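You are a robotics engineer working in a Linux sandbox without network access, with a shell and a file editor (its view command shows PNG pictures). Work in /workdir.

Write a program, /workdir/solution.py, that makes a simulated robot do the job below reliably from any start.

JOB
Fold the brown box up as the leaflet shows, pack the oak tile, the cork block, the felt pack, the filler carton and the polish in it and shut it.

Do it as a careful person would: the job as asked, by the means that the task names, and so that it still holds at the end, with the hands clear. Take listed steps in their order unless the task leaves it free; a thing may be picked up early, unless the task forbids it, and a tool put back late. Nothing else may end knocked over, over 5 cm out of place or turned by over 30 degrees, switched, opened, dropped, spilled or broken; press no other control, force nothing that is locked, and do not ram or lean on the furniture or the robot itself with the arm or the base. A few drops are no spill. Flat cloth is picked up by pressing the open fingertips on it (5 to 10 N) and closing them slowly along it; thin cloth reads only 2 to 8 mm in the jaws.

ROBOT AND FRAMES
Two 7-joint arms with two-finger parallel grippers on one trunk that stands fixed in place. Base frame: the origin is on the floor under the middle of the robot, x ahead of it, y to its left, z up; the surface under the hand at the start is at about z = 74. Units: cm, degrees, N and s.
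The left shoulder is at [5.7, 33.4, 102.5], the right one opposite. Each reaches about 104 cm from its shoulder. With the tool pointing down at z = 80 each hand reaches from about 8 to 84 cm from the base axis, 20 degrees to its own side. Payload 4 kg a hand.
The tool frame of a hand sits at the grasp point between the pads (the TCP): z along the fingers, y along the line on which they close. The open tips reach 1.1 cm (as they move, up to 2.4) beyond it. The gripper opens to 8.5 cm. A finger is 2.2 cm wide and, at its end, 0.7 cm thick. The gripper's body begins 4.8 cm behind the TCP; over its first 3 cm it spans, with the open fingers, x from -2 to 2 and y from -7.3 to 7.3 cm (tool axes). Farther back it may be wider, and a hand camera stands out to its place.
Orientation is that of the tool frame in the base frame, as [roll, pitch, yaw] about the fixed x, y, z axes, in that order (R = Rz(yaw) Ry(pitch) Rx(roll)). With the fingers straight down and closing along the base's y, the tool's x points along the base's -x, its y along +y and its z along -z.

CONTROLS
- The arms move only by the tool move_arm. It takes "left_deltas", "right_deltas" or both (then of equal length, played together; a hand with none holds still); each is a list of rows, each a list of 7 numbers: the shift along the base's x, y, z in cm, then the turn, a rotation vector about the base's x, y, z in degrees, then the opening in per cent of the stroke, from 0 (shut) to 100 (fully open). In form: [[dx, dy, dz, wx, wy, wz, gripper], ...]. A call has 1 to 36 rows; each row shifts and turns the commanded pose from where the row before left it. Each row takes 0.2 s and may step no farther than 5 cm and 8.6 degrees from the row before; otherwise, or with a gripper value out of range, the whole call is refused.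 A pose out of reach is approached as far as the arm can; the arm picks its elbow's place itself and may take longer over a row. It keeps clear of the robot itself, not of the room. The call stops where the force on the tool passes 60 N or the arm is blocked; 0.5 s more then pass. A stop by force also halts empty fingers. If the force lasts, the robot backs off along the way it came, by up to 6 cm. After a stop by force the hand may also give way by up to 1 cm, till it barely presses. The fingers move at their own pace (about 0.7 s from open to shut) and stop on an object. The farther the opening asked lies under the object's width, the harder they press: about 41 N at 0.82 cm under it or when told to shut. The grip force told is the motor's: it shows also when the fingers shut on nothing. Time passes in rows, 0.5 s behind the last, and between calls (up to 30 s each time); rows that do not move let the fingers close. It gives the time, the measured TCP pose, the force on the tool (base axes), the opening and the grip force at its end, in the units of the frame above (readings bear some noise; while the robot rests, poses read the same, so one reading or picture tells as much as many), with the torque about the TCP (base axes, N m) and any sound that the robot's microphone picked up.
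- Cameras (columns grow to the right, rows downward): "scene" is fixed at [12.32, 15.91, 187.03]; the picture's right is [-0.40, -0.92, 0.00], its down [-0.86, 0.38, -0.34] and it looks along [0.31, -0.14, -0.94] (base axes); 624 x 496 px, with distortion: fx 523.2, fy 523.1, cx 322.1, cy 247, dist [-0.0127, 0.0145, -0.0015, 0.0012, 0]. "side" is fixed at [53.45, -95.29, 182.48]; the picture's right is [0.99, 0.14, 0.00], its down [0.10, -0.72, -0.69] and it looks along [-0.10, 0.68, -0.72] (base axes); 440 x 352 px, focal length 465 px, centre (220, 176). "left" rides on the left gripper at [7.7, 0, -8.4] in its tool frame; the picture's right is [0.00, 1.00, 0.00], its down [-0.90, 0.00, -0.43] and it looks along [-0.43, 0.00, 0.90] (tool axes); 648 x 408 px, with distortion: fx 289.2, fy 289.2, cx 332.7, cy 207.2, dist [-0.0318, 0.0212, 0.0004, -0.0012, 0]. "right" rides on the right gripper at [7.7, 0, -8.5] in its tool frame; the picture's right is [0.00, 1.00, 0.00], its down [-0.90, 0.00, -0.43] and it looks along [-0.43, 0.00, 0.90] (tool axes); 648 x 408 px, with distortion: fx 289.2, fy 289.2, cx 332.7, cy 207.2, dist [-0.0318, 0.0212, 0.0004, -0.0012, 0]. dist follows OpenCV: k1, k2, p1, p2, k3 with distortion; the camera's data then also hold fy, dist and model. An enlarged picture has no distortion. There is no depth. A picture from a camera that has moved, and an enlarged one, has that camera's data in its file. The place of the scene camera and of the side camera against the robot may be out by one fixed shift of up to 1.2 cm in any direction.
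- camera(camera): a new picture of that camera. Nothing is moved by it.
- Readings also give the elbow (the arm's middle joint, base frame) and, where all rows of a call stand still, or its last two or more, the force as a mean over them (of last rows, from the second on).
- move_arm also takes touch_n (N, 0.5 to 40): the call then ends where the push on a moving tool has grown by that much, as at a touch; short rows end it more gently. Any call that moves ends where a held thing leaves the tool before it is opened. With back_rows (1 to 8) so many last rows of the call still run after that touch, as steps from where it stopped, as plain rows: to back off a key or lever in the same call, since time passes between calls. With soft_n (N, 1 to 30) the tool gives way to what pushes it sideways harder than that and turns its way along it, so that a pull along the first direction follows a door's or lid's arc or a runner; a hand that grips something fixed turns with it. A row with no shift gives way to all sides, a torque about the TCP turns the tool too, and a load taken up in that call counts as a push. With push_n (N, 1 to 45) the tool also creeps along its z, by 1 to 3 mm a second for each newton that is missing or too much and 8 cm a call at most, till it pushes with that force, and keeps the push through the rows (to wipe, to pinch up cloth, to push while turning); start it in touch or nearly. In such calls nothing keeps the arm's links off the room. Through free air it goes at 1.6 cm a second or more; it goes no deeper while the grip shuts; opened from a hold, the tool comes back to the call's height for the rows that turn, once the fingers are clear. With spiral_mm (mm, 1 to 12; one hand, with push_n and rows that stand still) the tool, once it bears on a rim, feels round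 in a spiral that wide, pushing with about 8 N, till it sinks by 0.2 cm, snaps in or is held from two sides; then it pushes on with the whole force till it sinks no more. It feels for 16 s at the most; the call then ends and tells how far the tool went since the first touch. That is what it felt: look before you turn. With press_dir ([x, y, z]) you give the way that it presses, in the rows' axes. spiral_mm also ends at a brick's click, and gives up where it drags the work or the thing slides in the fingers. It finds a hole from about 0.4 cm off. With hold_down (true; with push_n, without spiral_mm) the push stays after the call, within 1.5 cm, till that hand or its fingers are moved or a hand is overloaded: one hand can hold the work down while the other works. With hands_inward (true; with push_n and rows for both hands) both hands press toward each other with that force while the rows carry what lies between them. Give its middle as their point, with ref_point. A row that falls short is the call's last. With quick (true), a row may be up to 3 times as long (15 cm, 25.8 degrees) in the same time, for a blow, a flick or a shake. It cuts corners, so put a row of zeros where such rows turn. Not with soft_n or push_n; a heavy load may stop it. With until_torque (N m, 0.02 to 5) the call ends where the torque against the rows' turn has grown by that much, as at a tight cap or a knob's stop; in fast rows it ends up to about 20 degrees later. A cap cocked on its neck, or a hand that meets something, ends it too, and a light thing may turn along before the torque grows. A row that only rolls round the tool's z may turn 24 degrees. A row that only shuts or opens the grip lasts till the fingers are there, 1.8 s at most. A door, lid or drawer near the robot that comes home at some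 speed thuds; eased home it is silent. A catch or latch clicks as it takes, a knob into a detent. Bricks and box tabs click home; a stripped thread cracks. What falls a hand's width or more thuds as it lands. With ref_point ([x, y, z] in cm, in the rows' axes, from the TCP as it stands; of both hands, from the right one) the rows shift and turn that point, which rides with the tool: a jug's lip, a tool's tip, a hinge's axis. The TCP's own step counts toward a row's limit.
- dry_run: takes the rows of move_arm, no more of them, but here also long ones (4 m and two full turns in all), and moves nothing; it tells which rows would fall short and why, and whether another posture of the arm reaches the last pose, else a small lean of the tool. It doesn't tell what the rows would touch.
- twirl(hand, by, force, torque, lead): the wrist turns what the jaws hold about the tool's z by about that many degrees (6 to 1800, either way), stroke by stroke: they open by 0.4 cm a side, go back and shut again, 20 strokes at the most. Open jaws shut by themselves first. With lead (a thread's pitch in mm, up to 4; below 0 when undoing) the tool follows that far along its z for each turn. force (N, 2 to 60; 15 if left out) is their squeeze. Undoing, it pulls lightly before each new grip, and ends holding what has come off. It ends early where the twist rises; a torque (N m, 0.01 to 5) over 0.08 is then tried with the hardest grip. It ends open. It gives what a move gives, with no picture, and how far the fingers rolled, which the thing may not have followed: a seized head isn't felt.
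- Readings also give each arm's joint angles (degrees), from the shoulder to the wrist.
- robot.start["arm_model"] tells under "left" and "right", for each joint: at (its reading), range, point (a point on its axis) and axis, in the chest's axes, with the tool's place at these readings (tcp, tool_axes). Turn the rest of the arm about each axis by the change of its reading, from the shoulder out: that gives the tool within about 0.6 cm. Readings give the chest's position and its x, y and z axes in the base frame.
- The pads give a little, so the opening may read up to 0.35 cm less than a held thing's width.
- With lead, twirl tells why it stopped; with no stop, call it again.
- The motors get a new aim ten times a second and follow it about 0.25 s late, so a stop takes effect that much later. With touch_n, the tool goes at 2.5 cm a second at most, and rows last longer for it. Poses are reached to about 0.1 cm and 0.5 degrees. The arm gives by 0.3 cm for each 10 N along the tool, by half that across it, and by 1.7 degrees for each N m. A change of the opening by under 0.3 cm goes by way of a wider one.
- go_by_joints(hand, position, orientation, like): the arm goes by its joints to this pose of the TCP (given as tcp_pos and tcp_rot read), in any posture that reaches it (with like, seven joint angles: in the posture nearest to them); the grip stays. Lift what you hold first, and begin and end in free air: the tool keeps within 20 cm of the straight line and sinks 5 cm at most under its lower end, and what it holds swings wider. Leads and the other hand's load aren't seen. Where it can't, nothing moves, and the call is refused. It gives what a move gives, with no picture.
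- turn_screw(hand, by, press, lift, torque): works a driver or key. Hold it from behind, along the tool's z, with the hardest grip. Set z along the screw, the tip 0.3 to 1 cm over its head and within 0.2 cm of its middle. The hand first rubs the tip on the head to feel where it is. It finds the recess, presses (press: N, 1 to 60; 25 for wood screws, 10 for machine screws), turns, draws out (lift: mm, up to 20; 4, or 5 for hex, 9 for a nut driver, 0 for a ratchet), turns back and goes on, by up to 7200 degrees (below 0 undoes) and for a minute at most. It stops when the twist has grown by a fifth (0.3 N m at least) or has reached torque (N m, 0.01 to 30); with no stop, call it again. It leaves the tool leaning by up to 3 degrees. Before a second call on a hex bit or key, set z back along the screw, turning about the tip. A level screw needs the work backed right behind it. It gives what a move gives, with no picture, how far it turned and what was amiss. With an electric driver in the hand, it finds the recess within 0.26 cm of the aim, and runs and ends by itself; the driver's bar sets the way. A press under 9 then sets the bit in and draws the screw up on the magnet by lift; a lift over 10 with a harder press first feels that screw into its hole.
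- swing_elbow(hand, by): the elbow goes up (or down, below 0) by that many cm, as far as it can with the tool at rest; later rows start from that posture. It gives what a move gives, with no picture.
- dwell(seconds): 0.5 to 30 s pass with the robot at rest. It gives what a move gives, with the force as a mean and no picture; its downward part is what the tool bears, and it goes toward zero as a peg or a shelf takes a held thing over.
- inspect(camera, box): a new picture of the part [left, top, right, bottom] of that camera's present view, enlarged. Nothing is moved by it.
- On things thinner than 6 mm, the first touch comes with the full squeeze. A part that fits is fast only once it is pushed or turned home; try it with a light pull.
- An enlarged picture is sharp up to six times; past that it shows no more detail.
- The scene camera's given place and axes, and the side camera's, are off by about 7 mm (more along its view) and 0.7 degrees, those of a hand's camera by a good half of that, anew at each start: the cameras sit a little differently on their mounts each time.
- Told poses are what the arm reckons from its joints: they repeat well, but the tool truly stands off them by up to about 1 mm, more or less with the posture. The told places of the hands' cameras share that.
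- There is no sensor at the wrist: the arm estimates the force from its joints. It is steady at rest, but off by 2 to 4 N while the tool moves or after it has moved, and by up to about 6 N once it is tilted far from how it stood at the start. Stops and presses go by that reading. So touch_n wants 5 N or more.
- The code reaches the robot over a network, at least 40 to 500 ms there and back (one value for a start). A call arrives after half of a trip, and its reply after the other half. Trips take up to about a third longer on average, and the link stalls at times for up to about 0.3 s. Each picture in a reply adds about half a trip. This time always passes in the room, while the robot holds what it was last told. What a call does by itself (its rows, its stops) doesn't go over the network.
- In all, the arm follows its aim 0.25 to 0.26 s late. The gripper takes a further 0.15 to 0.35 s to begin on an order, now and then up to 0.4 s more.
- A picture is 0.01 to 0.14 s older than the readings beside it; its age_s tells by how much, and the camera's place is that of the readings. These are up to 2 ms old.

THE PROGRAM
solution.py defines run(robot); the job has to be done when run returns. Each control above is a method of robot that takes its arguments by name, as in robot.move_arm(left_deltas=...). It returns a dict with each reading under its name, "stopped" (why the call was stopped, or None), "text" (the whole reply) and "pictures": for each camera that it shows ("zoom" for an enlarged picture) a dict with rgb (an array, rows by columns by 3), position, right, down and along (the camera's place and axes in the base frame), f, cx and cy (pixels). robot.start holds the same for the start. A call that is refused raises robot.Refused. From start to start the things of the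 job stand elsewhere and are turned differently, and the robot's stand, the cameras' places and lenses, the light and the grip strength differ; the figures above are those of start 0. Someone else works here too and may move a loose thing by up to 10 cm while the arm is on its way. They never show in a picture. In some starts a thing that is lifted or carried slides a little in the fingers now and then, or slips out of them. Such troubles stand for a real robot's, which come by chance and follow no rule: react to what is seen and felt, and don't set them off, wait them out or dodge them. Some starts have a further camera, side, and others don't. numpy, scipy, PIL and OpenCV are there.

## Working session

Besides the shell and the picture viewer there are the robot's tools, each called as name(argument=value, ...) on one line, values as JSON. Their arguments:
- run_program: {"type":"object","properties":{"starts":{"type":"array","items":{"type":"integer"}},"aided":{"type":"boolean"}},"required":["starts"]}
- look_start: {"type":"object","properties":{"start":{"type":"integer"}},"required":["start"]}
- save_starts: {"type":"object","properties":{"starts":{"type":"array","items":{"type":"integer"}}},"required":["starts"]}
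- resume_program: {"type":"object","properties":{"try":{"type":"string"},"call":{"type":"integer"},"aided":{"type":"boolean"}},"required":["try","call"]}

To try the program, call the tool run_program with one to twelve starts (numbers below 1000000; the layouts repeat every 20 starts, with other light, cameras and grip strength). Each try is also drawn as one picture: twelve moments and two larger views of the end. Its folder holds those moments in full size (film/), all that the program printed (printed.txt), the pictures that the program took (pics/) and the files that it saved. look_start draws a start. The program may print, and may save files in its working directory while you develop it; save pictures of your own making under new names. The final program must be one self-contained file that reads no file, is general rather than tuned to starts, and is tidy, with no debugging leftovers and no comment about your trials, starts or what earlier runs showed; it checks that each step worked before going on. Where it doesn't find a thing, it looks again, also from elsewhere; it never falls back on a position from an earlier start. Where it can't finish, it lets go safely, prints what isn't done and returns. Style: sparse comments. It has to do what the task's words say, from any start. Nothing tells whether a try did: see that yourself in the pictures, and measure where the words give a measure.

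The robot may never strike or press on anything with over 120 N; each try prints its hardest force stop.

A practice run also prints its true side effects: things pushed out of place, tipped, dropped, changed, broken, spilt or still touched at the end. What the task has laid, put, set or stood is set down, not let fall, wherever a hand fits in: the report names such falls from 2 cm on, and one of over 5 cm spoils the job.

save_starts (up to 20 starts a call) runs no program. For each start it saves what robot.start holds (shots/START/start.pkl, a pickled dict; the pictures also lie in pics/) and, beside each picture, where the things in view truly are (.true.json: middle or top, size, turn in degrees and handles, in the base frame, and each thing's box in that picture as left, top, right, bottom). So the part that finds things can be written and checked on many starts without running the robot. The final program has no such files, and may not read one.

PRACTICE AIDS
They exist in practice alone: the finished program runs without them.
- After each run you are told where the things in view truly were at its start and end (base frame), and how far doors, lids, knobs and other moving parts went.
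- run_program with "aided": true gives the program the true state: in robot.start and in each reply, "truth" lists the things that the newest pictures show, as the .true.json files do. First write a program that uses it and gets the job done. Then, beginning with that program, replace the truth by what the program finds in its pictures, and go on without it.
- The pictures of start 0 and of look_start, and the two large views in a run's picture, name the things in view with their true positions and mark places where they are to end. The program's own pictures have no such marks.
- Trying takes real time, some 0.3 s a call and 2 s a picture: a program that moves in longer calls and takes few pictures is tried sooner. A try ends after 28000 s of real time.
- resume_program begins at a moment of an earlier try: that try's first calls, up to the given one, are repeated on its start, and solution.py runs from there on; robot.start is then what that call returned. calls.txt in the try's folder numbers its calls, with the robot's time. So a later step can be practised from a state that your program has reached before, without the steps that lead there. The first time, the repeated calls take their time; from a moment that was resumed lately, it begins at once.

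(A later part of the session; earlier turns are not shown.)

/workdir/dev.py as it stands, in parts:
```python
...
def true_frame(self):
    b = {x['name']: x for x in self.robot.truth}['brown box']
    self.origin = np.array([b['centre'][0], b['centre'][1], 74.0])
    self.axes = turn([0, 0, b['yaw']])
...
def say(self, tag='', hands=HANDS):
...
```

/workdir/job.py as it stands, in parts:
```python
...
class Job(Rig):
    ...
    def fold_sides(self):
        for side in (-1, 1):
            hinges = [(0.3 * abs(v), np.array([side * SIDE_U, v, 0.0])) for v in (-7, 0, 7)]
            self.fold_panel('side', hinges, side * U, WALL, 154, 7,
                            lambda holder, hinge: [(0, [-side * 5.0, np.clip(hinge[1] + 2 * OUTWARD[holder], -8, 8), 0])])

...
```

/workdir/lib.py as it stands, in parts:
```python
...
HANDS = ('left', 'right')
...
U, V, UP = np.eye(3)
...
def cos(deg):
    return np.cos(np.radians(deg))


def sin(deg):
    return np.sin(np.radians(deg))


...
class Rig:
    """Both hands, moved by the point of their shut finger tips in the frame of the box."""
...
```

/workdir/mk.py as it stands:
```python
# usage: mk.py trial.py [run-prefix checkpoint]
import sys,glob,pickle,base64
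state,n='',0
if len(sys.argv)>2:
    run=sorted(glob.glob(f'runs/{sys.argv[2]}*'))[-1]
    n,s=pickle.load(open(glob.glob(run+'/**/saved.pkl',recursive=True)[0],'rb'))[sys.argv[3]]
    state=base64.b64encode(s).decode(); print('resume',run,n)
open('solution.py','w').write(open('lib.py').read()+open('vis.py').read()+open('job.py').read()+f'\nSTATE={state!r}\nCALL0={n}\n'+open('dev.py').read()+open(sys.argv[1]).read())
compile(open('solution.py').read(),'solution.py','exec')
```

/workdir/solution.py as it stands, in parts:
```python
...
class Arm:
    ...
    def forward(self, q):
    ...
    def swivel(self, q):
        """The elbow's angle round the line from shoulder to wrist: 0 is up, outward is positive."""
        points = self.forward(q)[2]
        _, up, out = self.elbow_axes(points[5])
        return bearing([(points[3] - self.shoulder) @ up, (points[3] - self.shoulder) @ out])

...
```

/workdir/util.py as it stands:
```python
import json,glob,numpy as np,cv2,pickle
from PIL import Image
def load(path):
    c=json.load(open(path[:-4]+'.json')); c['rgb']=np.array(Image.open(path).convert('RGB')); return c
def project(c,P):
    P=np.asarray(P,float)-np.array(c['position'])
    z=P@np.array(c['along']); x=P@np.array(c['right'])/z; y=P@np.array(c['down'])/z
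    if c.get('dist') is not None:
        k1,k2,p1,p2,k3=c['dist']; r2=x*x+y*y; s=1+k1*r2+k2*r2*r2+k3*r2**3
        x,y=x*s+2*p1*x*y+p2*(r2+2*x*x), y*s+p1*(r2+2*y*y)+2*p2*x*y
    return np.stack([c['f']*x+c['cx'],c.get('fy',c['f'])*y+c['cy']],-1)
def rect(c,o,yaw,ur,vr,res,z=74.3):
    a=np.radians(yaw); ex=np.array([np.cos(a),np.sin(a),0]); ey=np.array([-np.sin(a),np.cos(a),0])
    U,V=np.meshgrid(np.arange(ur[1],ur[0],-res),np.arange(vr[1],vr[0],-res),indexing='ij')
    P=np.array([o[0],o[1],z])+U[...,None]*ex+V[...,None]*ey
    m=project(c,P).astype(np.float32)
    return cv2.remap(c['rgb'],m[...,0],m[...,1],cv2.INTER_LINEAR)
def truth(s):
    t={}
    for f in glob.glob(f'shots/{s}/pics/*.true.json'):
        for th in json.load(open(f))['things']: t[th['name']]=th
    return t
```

View /workdir/my/m.png

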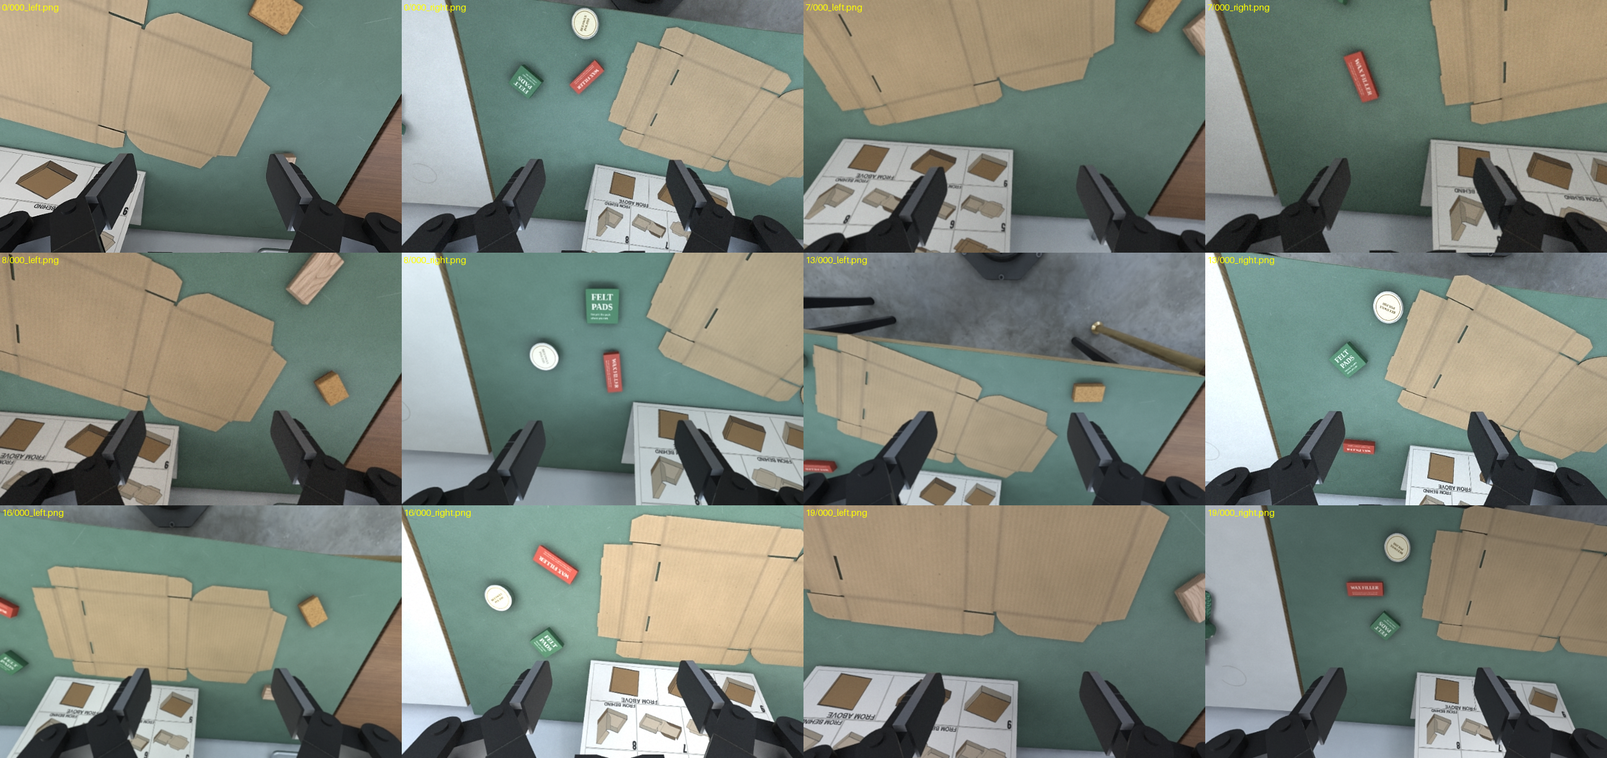

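```bash
cd /workdir && cat > my/col.py <<'E'
import sys; sys.path.insert(0,'.')
from util import *
import collections
S=collections.defaultdict(list)
def samp(c,P):
    m=project(c,P); h,w=c['rgb'].shape[:2]
    ok=(m[:,0]>2)&(m[:,0]<w-3)&(m[:,1]>2)&(m[:,1]<h-3)&((P-c['position'])@c['along']>0.5*np.linalg.norm(P-c['position'],axis=1))
    m=m[ok].round().astype(int); return c['rgb'][m[:,1],m[:,0]].astype(float)
def feat(p):
    l=np.log(p+4); return np.stack([l[:,0]-l[:,1],l[:,2]-l[:,1],l[:,1]],1)
def grid(o,yaw,a,b,z,n=12):
    y=np.radians(yaw); U,V=np.meshgrid(np.linspace(*a,n),np.linspace(*b,n)); U,V=U.ravel(),V.ravel()
    return np.stack([o[0]+U*np.cos(y)-V*np.sin(y),o[1]+U*np.sin(y)+V*np.cos(y),U*0+z],1)
for s in range(20):
    t=truth(s); st=pickle.load(open(f'shots/{s}/start.pkl','rb')); b=t['brown box']
    for n,c in st['pictures'].items():
        f=feat(samp(c,grid(b['centre'],b['yaw'],(-9,9),(-19,38),74.3,40))); f=f[f[:,0]>0.05]
        g=feat(samp(c,grid(b['centre'],b['yaw'],(-20,25),(-40,55),74,60))); g=g[g[:,0]<-0.12]
        if len(f)<50 or len(g)<50: continue
        card,tab=np.median(f,0),np.median(g,0); S['card'].append(card); S['table'].append(tab); S['card-table'].append(card-tab)
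        S['table lo'].append(np.percentile(g,3,0)-tab); S['table hi'].append(np.percentile(g,97,0)-tab)
        S['card lo'].append(np.percentile(f,3,0)-card); S['card hi'].append(np.percentile(f,97,0)-card)
        if n in('left','right'):
          for k in ['oak tile','cork block','felt pack','filler carton','polish']:
            if k not in t: continue
            x=t[k]; P=grid(x['centre'],x['yaw'],np.array([-.3,.3])*x['size'][0],np.array([-.3,.3])*x['size'][1],75.8)
            if project(c,P)[:,1].max()>245: continue
            p=samp(c,P)
            if len(p)>140: S[k].append(np.median(feat(p),0)-card)
np.set_printoptions(precision=2,suppress=True)
for k,v in S.items():
    v=np.array(v); print(k,len(v),'mean',v.mean(0),'sd',v.std(0),'min',v.min(0),'max',v.max(0))
E
python3 my/col.py
```

```text
card 76 mean [ 0.1  -0.19  5.12] sd [0.03 0.03 0.09] min [ 0.05 -0.26  4.87] max [ 0.19 -0.11  5.3 ]
table 76 mean [-0.24 -0.06  4.93] sd [0.03 0.03 0.09] min [-0.3  -0.13  4.68] max [-0.16  0.02  5.11]
card-table 76 mean [ 0.35 -0.13  0.2 ] sd [0.01 0.01 0.02] min [ 0.33 -0.14  0.11] max [ 0.36 -0.11  0.26]
table lo 76 mean [-0.04 -0.04 -0.45] sd [0.02 0.02 0.29] min [-0.14 -0.13 -1.53] max [-0.02 -0.02 -0.14]
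table hi 76 mean [0.07 0.04 0.09] sd [0.04 0.03 0.02] min [0.02 0.01 0.04] max [0.17 0.16 0.15]
card lo 76 mean [-0.01 -0.02 -0.1 ] sd [0.01 0.   0.02] min [-0.04 -0.03 -0.18] max [-0.   -0.01 -0.06]
card hi 76 mean [0.01 0.02 0.06] sd [0.   0.01 0.01] min [0.01 0.01 0.03] max [0.02 0.05 0.09]
felt pack 15 mean [-0.43  0.04 -0.09] sd [0.04 0.02 0.06] min [-0.5  -0.01 -0.18] max [-0.38  0.06  0.04]
filler carton 13 mean [ 0.46  0.11 -0.41] sd [0.04 0.01 0.06] min [ 0.39  0.1  -0.48] max [ 0.53  0.13 -0.31]
polish 15 mean [-0.11  0.11  0.37] sd [0.02 0.03 0.06] min [-0.18  0.08  0.25] max [-0.08  0.19  0.46]
cork block 13 mean [ 0.1  -0.16 -0.06] sd [0.   0.01 0.02] min [ 0.09 -0.18 -0.1 ] max [ 0.11 -0.16 -0.03]
oak tile 7 mean [-0.    0.09  0.11] sd [0.01 0.01 0.03] min [-0.01  0.08  0.08] max [0.01 0.1  0.18]
```

```bash
cd /workdir
cat > e1.py <<'E'
def trial(g,robot):
    g.true_frame(); Rig.say=lambda self,tag='',hands=HANDS: say(self,tag,hands) if tag in('rel','fold') else None
    g.fold_sides()
E
python3 mk.py e1.py
```

```text
(no output)
```

run_program(starts=[7,11,19], aided=true)

```text
start 7: the program ran to its end; ended at 60 s after 27 calls; force stops 0; side effects: kit box is still touched; picture: runs/034_start7/film.png
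truly, at the start (base frame, cm): brown box middle [42.2, 1.1, 74.1], turned 11.0 degrees; oak tile middle [40.7, 58.7, 74.9], turned -40.0 degrees; brown box inside top [42.1, 1.2, 74.3], turned 11.0 degrees; cork block middle [36.5, 48.4, 74.9], turned -25.0 degrees; felt pack middle [36.0, -34.7, 74.9], turned 145.0 degrees; filler carton middle [50.4, -32.5, 74.8], turned 16.0 degrees; polish middle [26.5, -22.9, 74.9], turned 68.0 degrees; brown box inner wall middle [45.8, -17.2, 74.1], turned to 0.0 degrees (shut 90.0, open 0.0); brown box wall top middle [45.3, -14.5, 74.1], turned to -0.0 degrees (shut 90.0, open 0.0); brown box front wall middle [44.7, -11.8, 74.1], turned to -0.0 degrees (shut 90.0, open 0.0); brown box right front ear middle [57.1, -9.4, 74.1], turned to -0.0 degrees (shut 90.0, open 0.0); brown box right back ear middle [51.9, 16.4, 74.1], turned to 0.0 degrees (shut 90.0, open 0.0); brown box right lid wing middle [48.4, 28.9, 74.1], turned to 0.0 degrees (shut 90.0, open 0.0); brown box left front ear middle [32.4, -14.4, 74.1], turned to -0.0 degrees (shut 90.0, open 0.0); brown box back wall middle [39.6, 13.9, 74.1], turned to -0.0 degrees (shut 90.0, open 0.0); brown box lid middle [37.1, 26.3, 74.1], turned to 0.0 degrees (shut 90.0, open 0.0)
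truly, at the end (base frame, cm): brown box middle [42.1, 1.0, 74.1], turned 11.0 degrees; oak tile middle [40.7, 58.7, 74.9], turned -40.0 degrees; brown box inside top [42.0, 1.2, 74.3], turned 11.0 degrees; cork block middle [36.5, 48.4, 74.9], turned -25.0 degrees; felt pack middle [36.0, -34.7, 74.9], turned 145.0 degrees; filler carton middle [50.4, -32.5, 74.8], turned 16.0 degrees; polish middle [26.5, -22.9, 74.9], turned 68.0 degrees; brown box right side middle [51.9, 3.0, 76.6], turned to 93.7 degrees (shut 90.0, open 0.0); brown box left side middle [32.3, -0.9, 76.6], turned to 93.8 degrees (shut 90.0, open 0.0); brown box left back ear middle [28.0, 10.8, 76.7], turned to -42.4 degrees (shut 90.0, open 0.0); brown box back wall middle [39.5, 13.9, 74.1], turned to 0.2 degrees (shut 90.0, open 0.0); brown box right back ear middle [51.3, 15.4, 76.7], turned to -42.0 degrees (shut 90.0, open 0.0); brown box right front ear middle [56.2, -8.9, 76.7], turned to -42.0 degrees (shut 90.0, open 0.0); brown box left front ear middle [32.7, -13.5, 76.7], turned to -42.4 degrees (shut 90.0, open 0.0); brown box front wall middle [44.6, -11.9, 74.2], turned to 0.0 degrees (shut 90.0, open 0.0); brown box wall top middle [45.1, -14.6, 74.2], turned to -0.0 degrees (shut 90.0, open 0.0)
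truly, parts that move: brown box inner wall turns from 90 (shut) to 0 (open) degrees: 0 at the start, 0 to 0 on the way, -0 at the end; brown box wall top turns from 90 (shut) to 0 (open) degrees: -0 at the start, -0 to -0 on the way, -0 at the end; brown box front wall turns from 90 (shut) to 0 (open) degrees: -0 at the start, -0 to -0 on the way, 0 at the end; brown box right front ear turns from 90 (shut) to 0 (open) degrees: -0 at the start, -76.8 to -0 on the way, -42 at the end; brown box right back ear turns from 90 (shut) to 0 (open) degrees: 0 at the start, -76.7 to 0.1 on the way, -42 at the end; brown box right lid wing turns from 90 (shut) to 0 (open) degrees: 0 at the start, 0 to 0 on the way, 0 at the end; brown box left front ear turns from 90 (shut) to 0 (open) degrees: -0 at the start, -77 to -0 on the way, -42.4 at the end; brown box back wall turns from 90 (shut) to 0 (open) degrees: -0 at the start, -0 to 0.2 on the way, 0.2 at the end
plan (3.66 left A(-180;-0,-0) 1 [5.0,-2.0,0.0] A(90;-0,-8))
elbow left 17.52
elbow right 2.40
fold #8 t=20 l:[-8.29,0.11,2.44] e[-0.6,0.0,0.8] F[-12,6,22] box[0.0,0.0],0.0 ls=144 lbe=-16 lfe=-16
fold #11 t=28 l:[-7.74,0.12,1.5] e[-0.4,0.0,0.6] F[-7,4,16] box[0.0,0.0],0.0 ls=160 lbe=-77 lfe=-77
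rel #12 t=29 box[0.0,0.0],0.0 ls=94 lbe=-42 lfe=-42
plan (3.66 right A(0;-0,-0) 1 [-5.0,2.0,0.0] A(180;-8,-0))
elbow right -20.29
elbow left 11.46
fold #22 t=51 r:[8.34,0.05,2.54] e[0.8,0.1,1.2] F[11,-2,14] box[-0.1,-0.1],0.0 rs=140 ls=94 lbe=-42 rbe=-10 rfe=-10 lfe=-42
fold #26 t=59 r:[7.68,0.02,1.46] e[0.7,0.0,1.3] F[8,-2,18] box[-0.2,-0.1],0.0 rs=160 ls=94 rbe=-77 rfe=-77 lbe=-42 lfe=-42
rel #27 t=60 box[-0.1,-0.1],0.0 rs=94 ls=94 lbe=-42 rbe=-42 rfe=-42 lfe=-42

start 11: the program ran to its end; ended at 61 s after 23 calls; force stops 0; side effects: kit box is still touched; picture: runs/034_start11/film.png
truly, at the start (base frame, cm): brown box middle [47.3, -21.2, 74.1], turned -8.0 degrees; oak tile middle [50.3, 31.3, 74.9], turned -173.0 degrees; brown box inside top [47.3, -21.0, 74.3], turned -8.0 degrees; cork block middle [40.2, 22.6, 74.9], turned 80.0 degrees; felt pack middle [41.7, -47.0, 74.9], turned -8.0 degrees; filler carton middle [48.3, -59.8, 74.8], turned -14.0 degrees; polish middle [32.1, -49.6, 74.9], turned 131.0 degrees; brown box left back ear middle [36.7, -6.4, 74.1], turned to 0.0 degrees (shut 90.0, open 0.0); brown box left lid wing middle [39.6, 6.3, 74.1], turned to 0.0 degrees (shut 90.0, open 0.0); brown box back wall middle [49.2, -8.2, 74.1], turned to -0.0 degrees (shut 90.0, open 0.0); brown box left side middle [34.8, -19.3, 74.1], turned to 0.0 degrees (shut 90.0, open 0.0); brown box lid middle [51.0, 4.3, 74.1], turned to 0.0 degrees (shut 90.0, open 0.0); brown box inner wall middle [44.5, -39.6, 74.1], turned to 0.0 degrees (shut 90.0, open 0.0); brown box wall top middle [44.9, -36.9, 74.1], turned to 0.0 degrees (shut 90.0, open 0.0); brown box right back ear middle [61.6, -10.1, 74.1], turned to 0.0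 degrees (shut 90.0, open 0.0); brown box front wall middle [45.3, -34.2, 74.1], turned to -0.0 degrees (shut 90.0, open 0.0)
truly, at the end (base frame, cm): brown box middle [47.2, -21.2, 74.1], turned -9.0 degrees; oak tile middle [50.3, 31.3, 74.9], turned -173.0 degrees; brown box inside top [47.2, -21.0, 74.3], turned -9.0 degrees; cork block middle [40.2, 22.6, 74.9], turned 80.0 degrees; felt pack middle [41.7, -47.0, 74.9], turned -8.0 degrees; filler carton middle [48.3, -59.8, 74.8], turned -14.0 degrees; polish middle [32.1, -49.6, 74.9], turned 131.0 degrees; brown box right side middle [57.1, -22.7, 76.6], turned to 93.6 degrees (shut 90.0, open 0.0); brown box left side middle [37.3, -19.7, 76.6], turned to 94.0 degrees (shut 90.0, open 0.0); brown box left back ear middle [37.4, -7.2, 76.7], turned to -42.0 degrees (shut 90.0, open 0.0); brown box back wall middle [49.2, -8.2, 74.1], turned to 0.2 degrees (shut 90.0, open 0.0); brown box right back ear middle [60.7, -10.7, 76.7], turned to -40.7 degrees (shut 90.0, open 0.0); brown box right front ear middle [57.1, -35.4, 76.7], turned to -40.7 degrees (shut 90.0, open 0.0); brown box left front ear middle [33.5, -31.7, 76.7], turned to -42.0 degrees (shut 90.0, open 0.0); brown box front wall middle [45.2, -34.2, 74.2], turned to 0.0 degrees (shut 90.0, open 0.0); brown box wall top middle [44.8, -36.9, 74.2], turned to -0.0 degrees (shut 90.0, open 0.0)
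truly, parts that move: brown box left back ear turns from 90 (shut) to 0 (open) degrees: 0 at the start, -76.1 to 0 on the way, -42 at the end; brown box left lid wing turns from 90 (shut) to 0 (open) degrees: 0 at the start, 0 to 0 on the way, 0 at the end; brown box back wall turns from 90 (shut) to 0 (open) degrees: -0 at the start, -0 to 0.2 on the way, 0.2 at the end; brown box left side turns from 90 (shut) to 0 (open) degrees: 0 at the start, 0 to 160.1 on the way, 94 at the end; brown box lid turns from 90 (shut) to 0 (open) degrees: 0 at the start, 0 to 0 on the way, 0 at the end; brown box inner wall turns from 90 (shut) to 0 (open) degrees: 0 at the start, 0 to 0 on the way, -0 at the end; brown box wall top turns from 90 (shut) to 0 (open) degrees: 0 at the start, 0 to 0 on the way, -0 at the end; brown box right back ear turns from 90 (shut) to 0 (open) degrees: 0 at the start, -74.5 to 0.1 on the way, -40.7 at the end
plan (3.66 left A(-180;-0,-0) 1 [5.0,-2.0,0.0] A(-90;-0,-8))
elbow left 1.74
fold #7 t=21 l:[-8.27,-0.04,2.58] e[-0.6,-0.2,1.0] F[-11,5,15] box[0.0,0.0],-1.0 ls=142 lfe=-14 lbe=-14
fold #10 t=29 l:[-7.65,-0.05,1.55] e[-0.4,-0.2,0.9] F[-7,3,15] box[0.0,0.0],-1.0 ls=160 lfe=-76 lbe=-76
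rel #11 t=31 box[0.0,0.0],-1.0 ls=94 lfe=-42 lbe=-42
plan (3.66 right A(0;-0,-0) 1 [-5.0,2.0,0.0] A(180;-8,-0))
elbow right 52.51
fold #19 t=51 r:[8.36,0.1,2.52] e[0.8,0.1,1.1] F[9,1,14] box[-0.1,-0.0],-1.0 rs=141 ls=94 lbe=-42 rbe=-10 rfe=-10 lfe=-42
fold #22 t=59 r:[7.72,0.07,1.5] e[0.6,0.1,1.0] F[6,1,14] box[-0.1,-0.0],-1.0 rs=160 ls=94 rbe=-74 rfe=-75 lbe=-42 lfe=-42
rel #23 t=61 box[-0.1,-0.0],-1.0 rs=94 ls=94 lbe=-42 rbe=-41 rfe=-41 lfe=-42

start 19: the program crashed; ended at 13 s after 7 calls; force stops 0; side effects: none; picture: runs/034_start19/film.png
truly, at the start (base frame, cm): brown box middle [44.4, -8.1, 74.1], turned -8.0 degrees; oak tile middle [54.0, 41.9, 74.9], turned -46.0 degrees; brown box inside top [44.4, -7.9, 74.3], turned -8.0 degrees; cork block middle [43.0, 44.5, 74.9], turned -150.0 degrees; felt pack middle [53.0, -39.2, 74.9], turned -134.0 degrees; filler carton middle [43.8, -43.1, 74.8], turned 90.0 degrees; polish middle [35.4, -35.6, 74.9], turned -123.0 degrees; brown box right back ear middle [58.6, 3.2, 74.1], turned to 0.0 degrees (shut 90.0, open 0.0); brown box back wall middle [46.2, 4.9, 74.1], turned to -0.0 degrees (shut 90.0, open 0.0); brown box right lid wing middle [59.5, 16.2, 74.1], turned to 0.0 degrees (shut 90.0, open 0.0); brown box lid middle [47.9, 17.4, 74.1], turned to 0.0 degrees (shut 90.0, open 0.0); brown box right side middle [56.9, -9.8, 74.1], turned to 0.0 degrees (shut 90.0, open 0.0); brown box left lid wing middle [36.4, 19.3, 74.1], turned to 0.0 degrees (shut 90.0, open 0.0); brown box left back ear middle [33.7, 6.6, 74.1], turned to 0.0 degrees (shut 90.0, open 0.0); brown box lid flap middle [49.6, 29.5, 74.1], turned to 0.0 degrees (shut 90.0, open 0.0); brown box inner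 wall middle [41.8, -26.6, 74.1], turned to 0.0 degrees (shut 90.0, open 0.0)
truly, at the end (base frame, cm): brown box middle [44.4, -8.1, 74.1], turned -8.0 degrees; oak tile middle [54.0, 41.9, 74.9], turned -46.0 degrees; brown box inside top [44.4, -7.9, 74.3], turned -8.0 degrees; cork block middle [43.0, 44.5, 74.9], turned -150.0 degrees; felt pack middle [53.0, -39.2, 74.9], turned -134.0 degrees; filler carton middle [43.8, -43.1, 74.8], turned 90.0 degrees; polish middle [35.4, -35.6, 74.9], turned -123.0 degrees; brown box left side middle [31.9, -6.4, 74.1], turned to 0.0 degrees (shut 90.0, open 0.0); brown box right side middle [56.9, -9.8, 74.1], turned to 0.0 degrees (shut 90.0, open 0.0); brown box back wall middle [46.2, 4.9, 74.1], turned to -0.0 degrees (shut 90.0, open 0.0); brown box right back ear middle [58.6, 3.2, 74.1], turned to 0.0 degrees (shut 90.0, open 0.0); brown box left front ear middle [30.1, -19.5, 74.1], turned to -0.0 degrees (shut 90.0, open 0.0); brown box left back ear middle [33.7, 6.6, 74.1], turned to 0.0 degrees (shut 90.0, open 0.0); brown box front wall middle [42.6, -21.1, 74.1], turned to -0.0 degrees (shut 90.0, open 0.0); brown box right front ear middle [55.1, -22.9, 74.1], turned to -0.0 degrees (shut 90.0, open 0.0); brown box wall top middle [42.2, -23.8, 74.1], turned to 0.0 degrees (shut 90.0, open 0.0)
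truly, parts that move: brown box right back ear turns from 90 (shut) to 0 (open) degrees: 0 at the start, 0 to 0 on the way, 0 at the end; brown box back wall turns from 90 (shut) to 0 (open) degrees: -0 at the start, -0 to -0 on the way, -0 at the end; brown box right lid wing turns from 90 (shut) to 0 (open) degrees: 0 at the start, 0 to 0 on the way, 0 at the end; brown box lid turns from 90 (shut) to 0 (open) degrees: 0 at the start, 0 to 0 on the way, 0 at the end; brown box right side turns from 90 (shut) to 0 (open) degrees: 0 at the start, 0 to 0 on the way, 0 at the end; brown box left lid wing turns from 90 (shut) to 0 (open) degrees: 0 at the start, 0 to 0 on the way, 0 at the end; brown box left back ear turns from 90 (shut) to 0 (open) degrees: 0 at the start, 0 to 0 on the way, 0 at the end; brown box lid flap turns from 90 (shut) to 0 (open) degrees: 0 at the start, 0 to 0 on the way, 0 at the end
plan (3.66 right A(-180;-0,-0) 1 [5.0,2.0,0.0] A(-90;-0,8))
SHORT 1 right row 14 (row 14: joint 1 at its end (1 is at the shoulder); short by 1.9 cm and 0.0 degrees)
elbow right 57.63
elbow left -13.18
SHORT 4 right row 2 (row 2: joint 1 at its end (1 is at the shoulder); short by 0.6 cm and 0.0 degrees)
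elbow right 59.04
elbow left 31.21
SHORT 6 right row 2 (row 2: joint 1 at its end (1 is at the shoulder); short by 0.6 cm and 0.0 degrees)
elbow right 61.41
elbow left 31.21
Traceback (most recent call last):
  File "solution.py", line 701, in run
    trial(g, spy)
    ~~~~~^^^^^^^^
  File "solution.py", line 712, in trial
    g.fold_sides()
    ~~~~~~~~~~~~^^
  File "solution.py", line 470, in fold_sides
    self.fold_panel('side', hinges, side * U, WALL, 154, 7,
    ~~~~~~~~~~~~~~~^^^^^^^^^^^^^^^^^^^^^^^^^^^^^^^^^^^^^^^^
  File "solution.py", line 417, in fold_panel
    self.take_places(hand, hinge + (width + 1.8) * out, A, spot, B)
    ~~~~~~~~~~~~~~~~^^^^^^^^^^^^^^^^^^^^^^^^^^^^^^^^^^^^^^^^^^^^^^^
  File "solution.py", line 376, in take_places
    self.reach({hand: (np.append(start[:2], CRUISE), A, grip), OTHER[hand]: (np.append(spot[:2], CRUISE), B, 0)})
    ~~~~~~~~~~^^^^^^^^^^^^^^^^^^^^^^^^^^^^^^^^^^^^^^^^^^^^^^^^^^^^^^^^^^^^^^^^^^^^^^^^^^^^^^^^^^^^^^^^^^^^^^^^^^^
  File "solution.py", line 358, in reach
    raise Trouble('a hand cannot get to its place')
<run_path>.Trouble: a hand cannot get to its place
```

```bash
nproc
```

```text
2
```

```bash
cd /workdir
python3 - <<'E'
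import pickle,numpy as np,glob
np.set_printoptions(precision=2,suppress=True,linewidth=150)
st=pickle.load(open('shots/19/start.pkl','rb'))
for h in ('left','right'):
    m=st['arm_model'][h]
    print(h); print(np.column_stack([m['at'],m['range'],m['point'],m['axis']])); print(m['tcp'],m['tool_axes'])
import solution as S
arm={h:S.Arm(st['arm_model'][h],np.array(st['chest position']),st['chest axes']) for h in S.HANDS}
for h in arm:
    p,R,pts,ax=arm[h].forward(np.zeros(7)); print(h,p,R.ravel()); print(np.column_stack([pts,ax]))
E
```

```text
left
[[  11.18 -175.    175.      6.     33.    -12.84    0.      0.     -1.  ]
 [  36.29 -126.    126.      6.1    33.53    0.      0.19    0.98    0.  ]
 [ -28.06 -175.    175.     18.44   31.74   16.96    0.58   -0.11    0.81]
 [  72.93    2.    145.     30.31   28.82   34.09    0.54    0.79   -0.28]
 [  16.8  -175.    175.     45.6    15.67   28.79    0.75   -0.61   -0.26]
 [  74.75 -117.    117.     53.54    9.23   26.01    0.63    0.78    0.  ]
 [ 141.08 -175.    175.     53.54    9.22    9.27    0.      0.     -1.  ]]
[53.55, 9.22, -4.94] [[-1.0, 0.0008, -0.0006], [0.0008, 1.0, 0.0001], [0.0006, 0.0001, -1.0]]
right
[[ 120.81 -175.    175.      6.    -33.    -12.84    0.      0.      1.  ]
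 [ -35.28 -126.    126.      6.46  -32.72    0.     -0.86   -0.51    0.  ]
 [  82.25 -175.    175.     13.23  -42.84   17.17   -0.3     0.5    -0.82]
 [  92.47    2.    145.     19.12  -52.87   34.71   -0.53    0.63    0.57]
 [  34.91 -175.    175.     35.06  -39.49   35.96   -0.78   -0.62   -0.04]
 [  92.34 -117.    117.     43.33  -32.88   36.41   -0.62    0.78    0.  ]
 [ 141.29 -175.    175.     43.33  -32.84   19.67   -0.     -0.      1.  ]]
[43.34, -32.81, 5.46] [[-1.0, 0.0024, -0.0008], [0.0024, 1.0, 0.0017], [0.0008, 0.0017, -1.0]]
left [  5.99  32.87 206.94] [-1.  0. -0. -0. -1. -0. -0. -0.  1.]
[[  6.    33.    89.64   0.     0.    -1.  ]
 [  5.99  33.54 102.48  -0.     1.     0.  ]
 [  5.99  34.18 123.52  -0.    -0.     1.  ]
 [  5.99  33.54 144.56  -0.     1.     0.  ]
 [  6.    32.9  165.4   -0.    -0.     1.  ]
 [  5.99  32.89 175.99  -0.     1.     0.  ]
 [  5.99  32.87 192.73  -0.    -0.     1.  ]]
right [  6.03 -32.87 206.94] [-1.  0.  0. -0. -1. -0.  0. -0.  1.]
[[  6.02 -33.    89.64   0.     0.     1.  ]
 [  6.03 -33.54 102.48  -0.     1.     0.  ]
 [  6.02 -34.17 123.52   0.     0.    -1.  ]
 [  6.02 -33.53 144.56  -0.     1.     0.  ]
 [  6.03 -32.89 165.4    0.     0.    -1.  ]
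 [  6.03 -32.88 175.99  -0.     1.     0.  ]
 [  6.03 -32.86 192.73  -0.     0.    -1.  ]]
```

```bash
cd /workdir && python3 - <<'E'
import pickle,numpy as np,glob
import solution as S
for s in range(20):
    st=pickle.load(open(f'shots/{s}/start.pkl','rb'))
    arm={h:S.Arm(st['arm_model'][h],np.array(st['chest position']),st['chest axes']) for h in S.HANDS}
    print(s,*[(np.round(st[h+'_joint angles']).astype(int).tolist(),round(arm[h].swivel(arm[h].at))) for h in S.HANDS])
for run in ['022','026','030','032','033']:
    L=pickle.load(open(glob.glob(f'runs/{run}*')[0]+'/log.pkl','rb')); last=None
    for r in L:
        q=np.r_[r['left_joint angles'],r['right_joint angles']]
        if last is None or np.abs(q-last).max()>35:
            print(run,r['tag'],r['n'],*[(np.round(r[h+'_joint angles']).astype(int).tolist(),round(arm[h].swivel(np.array(r[h+'_joint angles'])))) for h in S.HANDS]); last=q
E
```

```text
0 ([-35, 46, -74, 81, 44, 85, 143], 52) ([-30, 22, -71, 90, 21, 84, 138], 29)
1 ([12, 37, -29, 72, 17, 76, 140], 20) ([23, 21, 54, 92, -18, 76, -146], -21)
2 ([34, 23, -21, 74, 8, 85, 126], 12) ([7, 12, 34, 109, -8, 61, -150], -8)
3 ([-1, 22, -43, 81, 15, 83, 138], 20) ([-39, 39, -83, 91, 39, 84, 134], 50)
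4 ([11, 35, -28, 71, 16, 77, 142], 19) ([-35, 39, -62, 85, 35, 77, 150], 40)
5 ([25, 40, -18, 48, 12, 94, 141], 16) ([19, 26, 55, 87, -21, 78, -142], -25)
6 ([-32, 30, -60, 79, 26, 86, 153], 33) ([-7, 18, -44, 84, 13, 83, 143], 18)
7 ([-7, 24, -34, 79, 13, 81, 153], 17) ([-21, 36, -54, 84, 29, 75, 144], 33)
8 ([-3, 30, -35, 81, 18, 74, 146], 21) ([27, 32, 53, 83, -26, 78, -154], -29)
9 ([-9, 25, -34, 85, 14, 75, 153], 17) ([-16, 37, -53, 82, 30, 76, 142], 34)
10 ([3, 27, -26, 77, 12, 78, 151], 15) ([-34, 36, -77, 87, 36, 85, 136], 46)
11 ([52, 25, 3, 70, -1, 85, 131], 0) ([-13, 22, 32, 76, -11, 85, -137], -13)
12 ([-31, 47, -71, 80, 44, 84, 141], 51) ([-15, 16, -49, 88, 12, 81, 145], 17)
13 ([24, 19, -26, 87, 8, 76, 130], 11) ([26, 23, 50, 92, -18, 74, -153], -21)
14 ([14, 23, -26, 80, 10, 79, 139], 14) ([-29, 35, -58, 86, 30, 76, 149], 34)
15 ([-26, 39, -64, 80, 34, 82, 143], 41) ([-22, 28, -52, 90, 23, 73, 147], 27)
16 ([-2, 13, -31, 88, 7, 80, 151], 10) ([-21, 33, -62, 82, 29, 82, 139], 36)
17 ([12, 24, -29, 82, 11, 77, 138], 15) ([-45, 32, -83, 86, 32, 90, 143], 45)
18 ([-13, 31, -48, 83, 23, 77, 144], 27) ([-16, 16, -49, 89, 12, 81, 146], 17)
19 ([11, 36, -28, 73, 17, 75, 141], 19) ([121, -35, 82, 92, 35, 92, 141], 52)
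022 down 48 ([3, 58, -30, 76, 19, 56, -26], 27) ([-6, 50, -39, 103, 56, 41, 17], 31)
026 down 69 ([3, 58, -30, 76, 19, 56, -26], 27) ([8, 55, -39, 81, 38, 57, 116], 33)
026 down 80 ([1, 72, -26, 39, 26, 73, -9], 27) ([34, 67, -35, 60, 41, 44, 101], 34)
026 down 91 ([-29, 57, -32, 78, 34, 54, -94], 28) ([30, 68, -36, 57, 41, 45, 105], 35)
030 down 80 ([1, 72, -24, 38, 24, 73, -8], 26) ([34, 67, -35, 59, 41, 44, 101], 33)
030 down 102 ([-7, 55, -25, 78, 27, 50, -17], 22) ([41, 68, -39, 57, 37, 51, 98], 37)
030 down 126 ([-28, 57, -32, 78, 34, 54, -94], 28) ([30, 68, -36, 58, 42, 45, 105], 35)
030 lift 150 ([-16, 40, -39, 72, 24, 77, -104], 27) ([6, 55, -33, 89, 22, 31, -140], 28)
030 rel 151 ([-43, 76, -47, 54, 12, 79, -67], 47) ([6, 55, -33, 89, 22, 31, -140], 28)
030 back 172 ([5, 50, -26, 83, 25, 52, -120], 21) ([1, 44, -37, 86, 23, 54, -140], 27)
032  s0 167 ([-4, 31, -41, 72, 31, 89, -27], 25) ([-17, 48, -43, 100, -1, 29, -109], 32)
032  s1 168 ([15, 26, -6, 73, 15, 84, -59], 5) ([-17, 48, -43, 100, -1, 29, -109], 32)
032  s2 169 ([37, 27, 30, 74, -1, 82, -92], -15) ([-17, 48, -43, 100, -1, 29, -109], 32)
032  s4 171 ([-5, 37, 23, 58, -30, 97, -58], -14) ([-17, 48, -43, 100, -1, 29, -109], 32)
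032 hold 176 ([-37, 58, -32, 40, -5, 101, -68], 31) ([-17, 52, -42, 103, -1, 22, -105], 33)
032  s7 184 ([-22, 56, -34, 84, -9, 50, -76], 29) ([-17, 52, -42, 103, -1, 22, -105], 33)
032  s3 194 ([-12, 52, -35, 86, -11, 46, -85], 29) ([2, 34, -28, 84, 10, 61, -128], 18)
033 low 178 ([-16, 54, -35, 86, -10, 47, -82], 29) ([-17, 52, -42, 103, -1, 22, -105], 33)
033 bend 183 ([-15, 54, -35, 86, -10, 46, -82], 29) ([19, 46, -15, 83, 14, 53, -136], 12)
```

```bash
cd /workdir
cat > my/crop.py <<'E'
import sys; sys.path.insert(0,'.')
from util import *
rows=[]
for k in ['oak tile','cork block','felt pack','filler carton','polish']:
    row=[]
    for s in range(20):
        t=truth(s); st=pickle.load(open(f'shots/{s}/start.pkl','rb'))
        for n in ('left','right'):
            c=st['pictures'][n]; m=project(c,np.array(t[k]['centre'])).round().astype(int)
            if 45<m[0]<600 and 45<m[1]<240 and len(row)<7:
                row.append(cv2.resize(c['rgb'][m[1]-45:m[1]+45,m[0]-45:m[0]+45],None,fx=2,fy=2,interpolation=cv2.INTER_CUBIC))
    row+= [row[0]*0]*(7-len(row)); rows.append(np.hstack(row))
Image.fromarray(np.vstack(rows)).save('my/m.png')
E
python3 my/crop.py
```

```text
(no output)
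```

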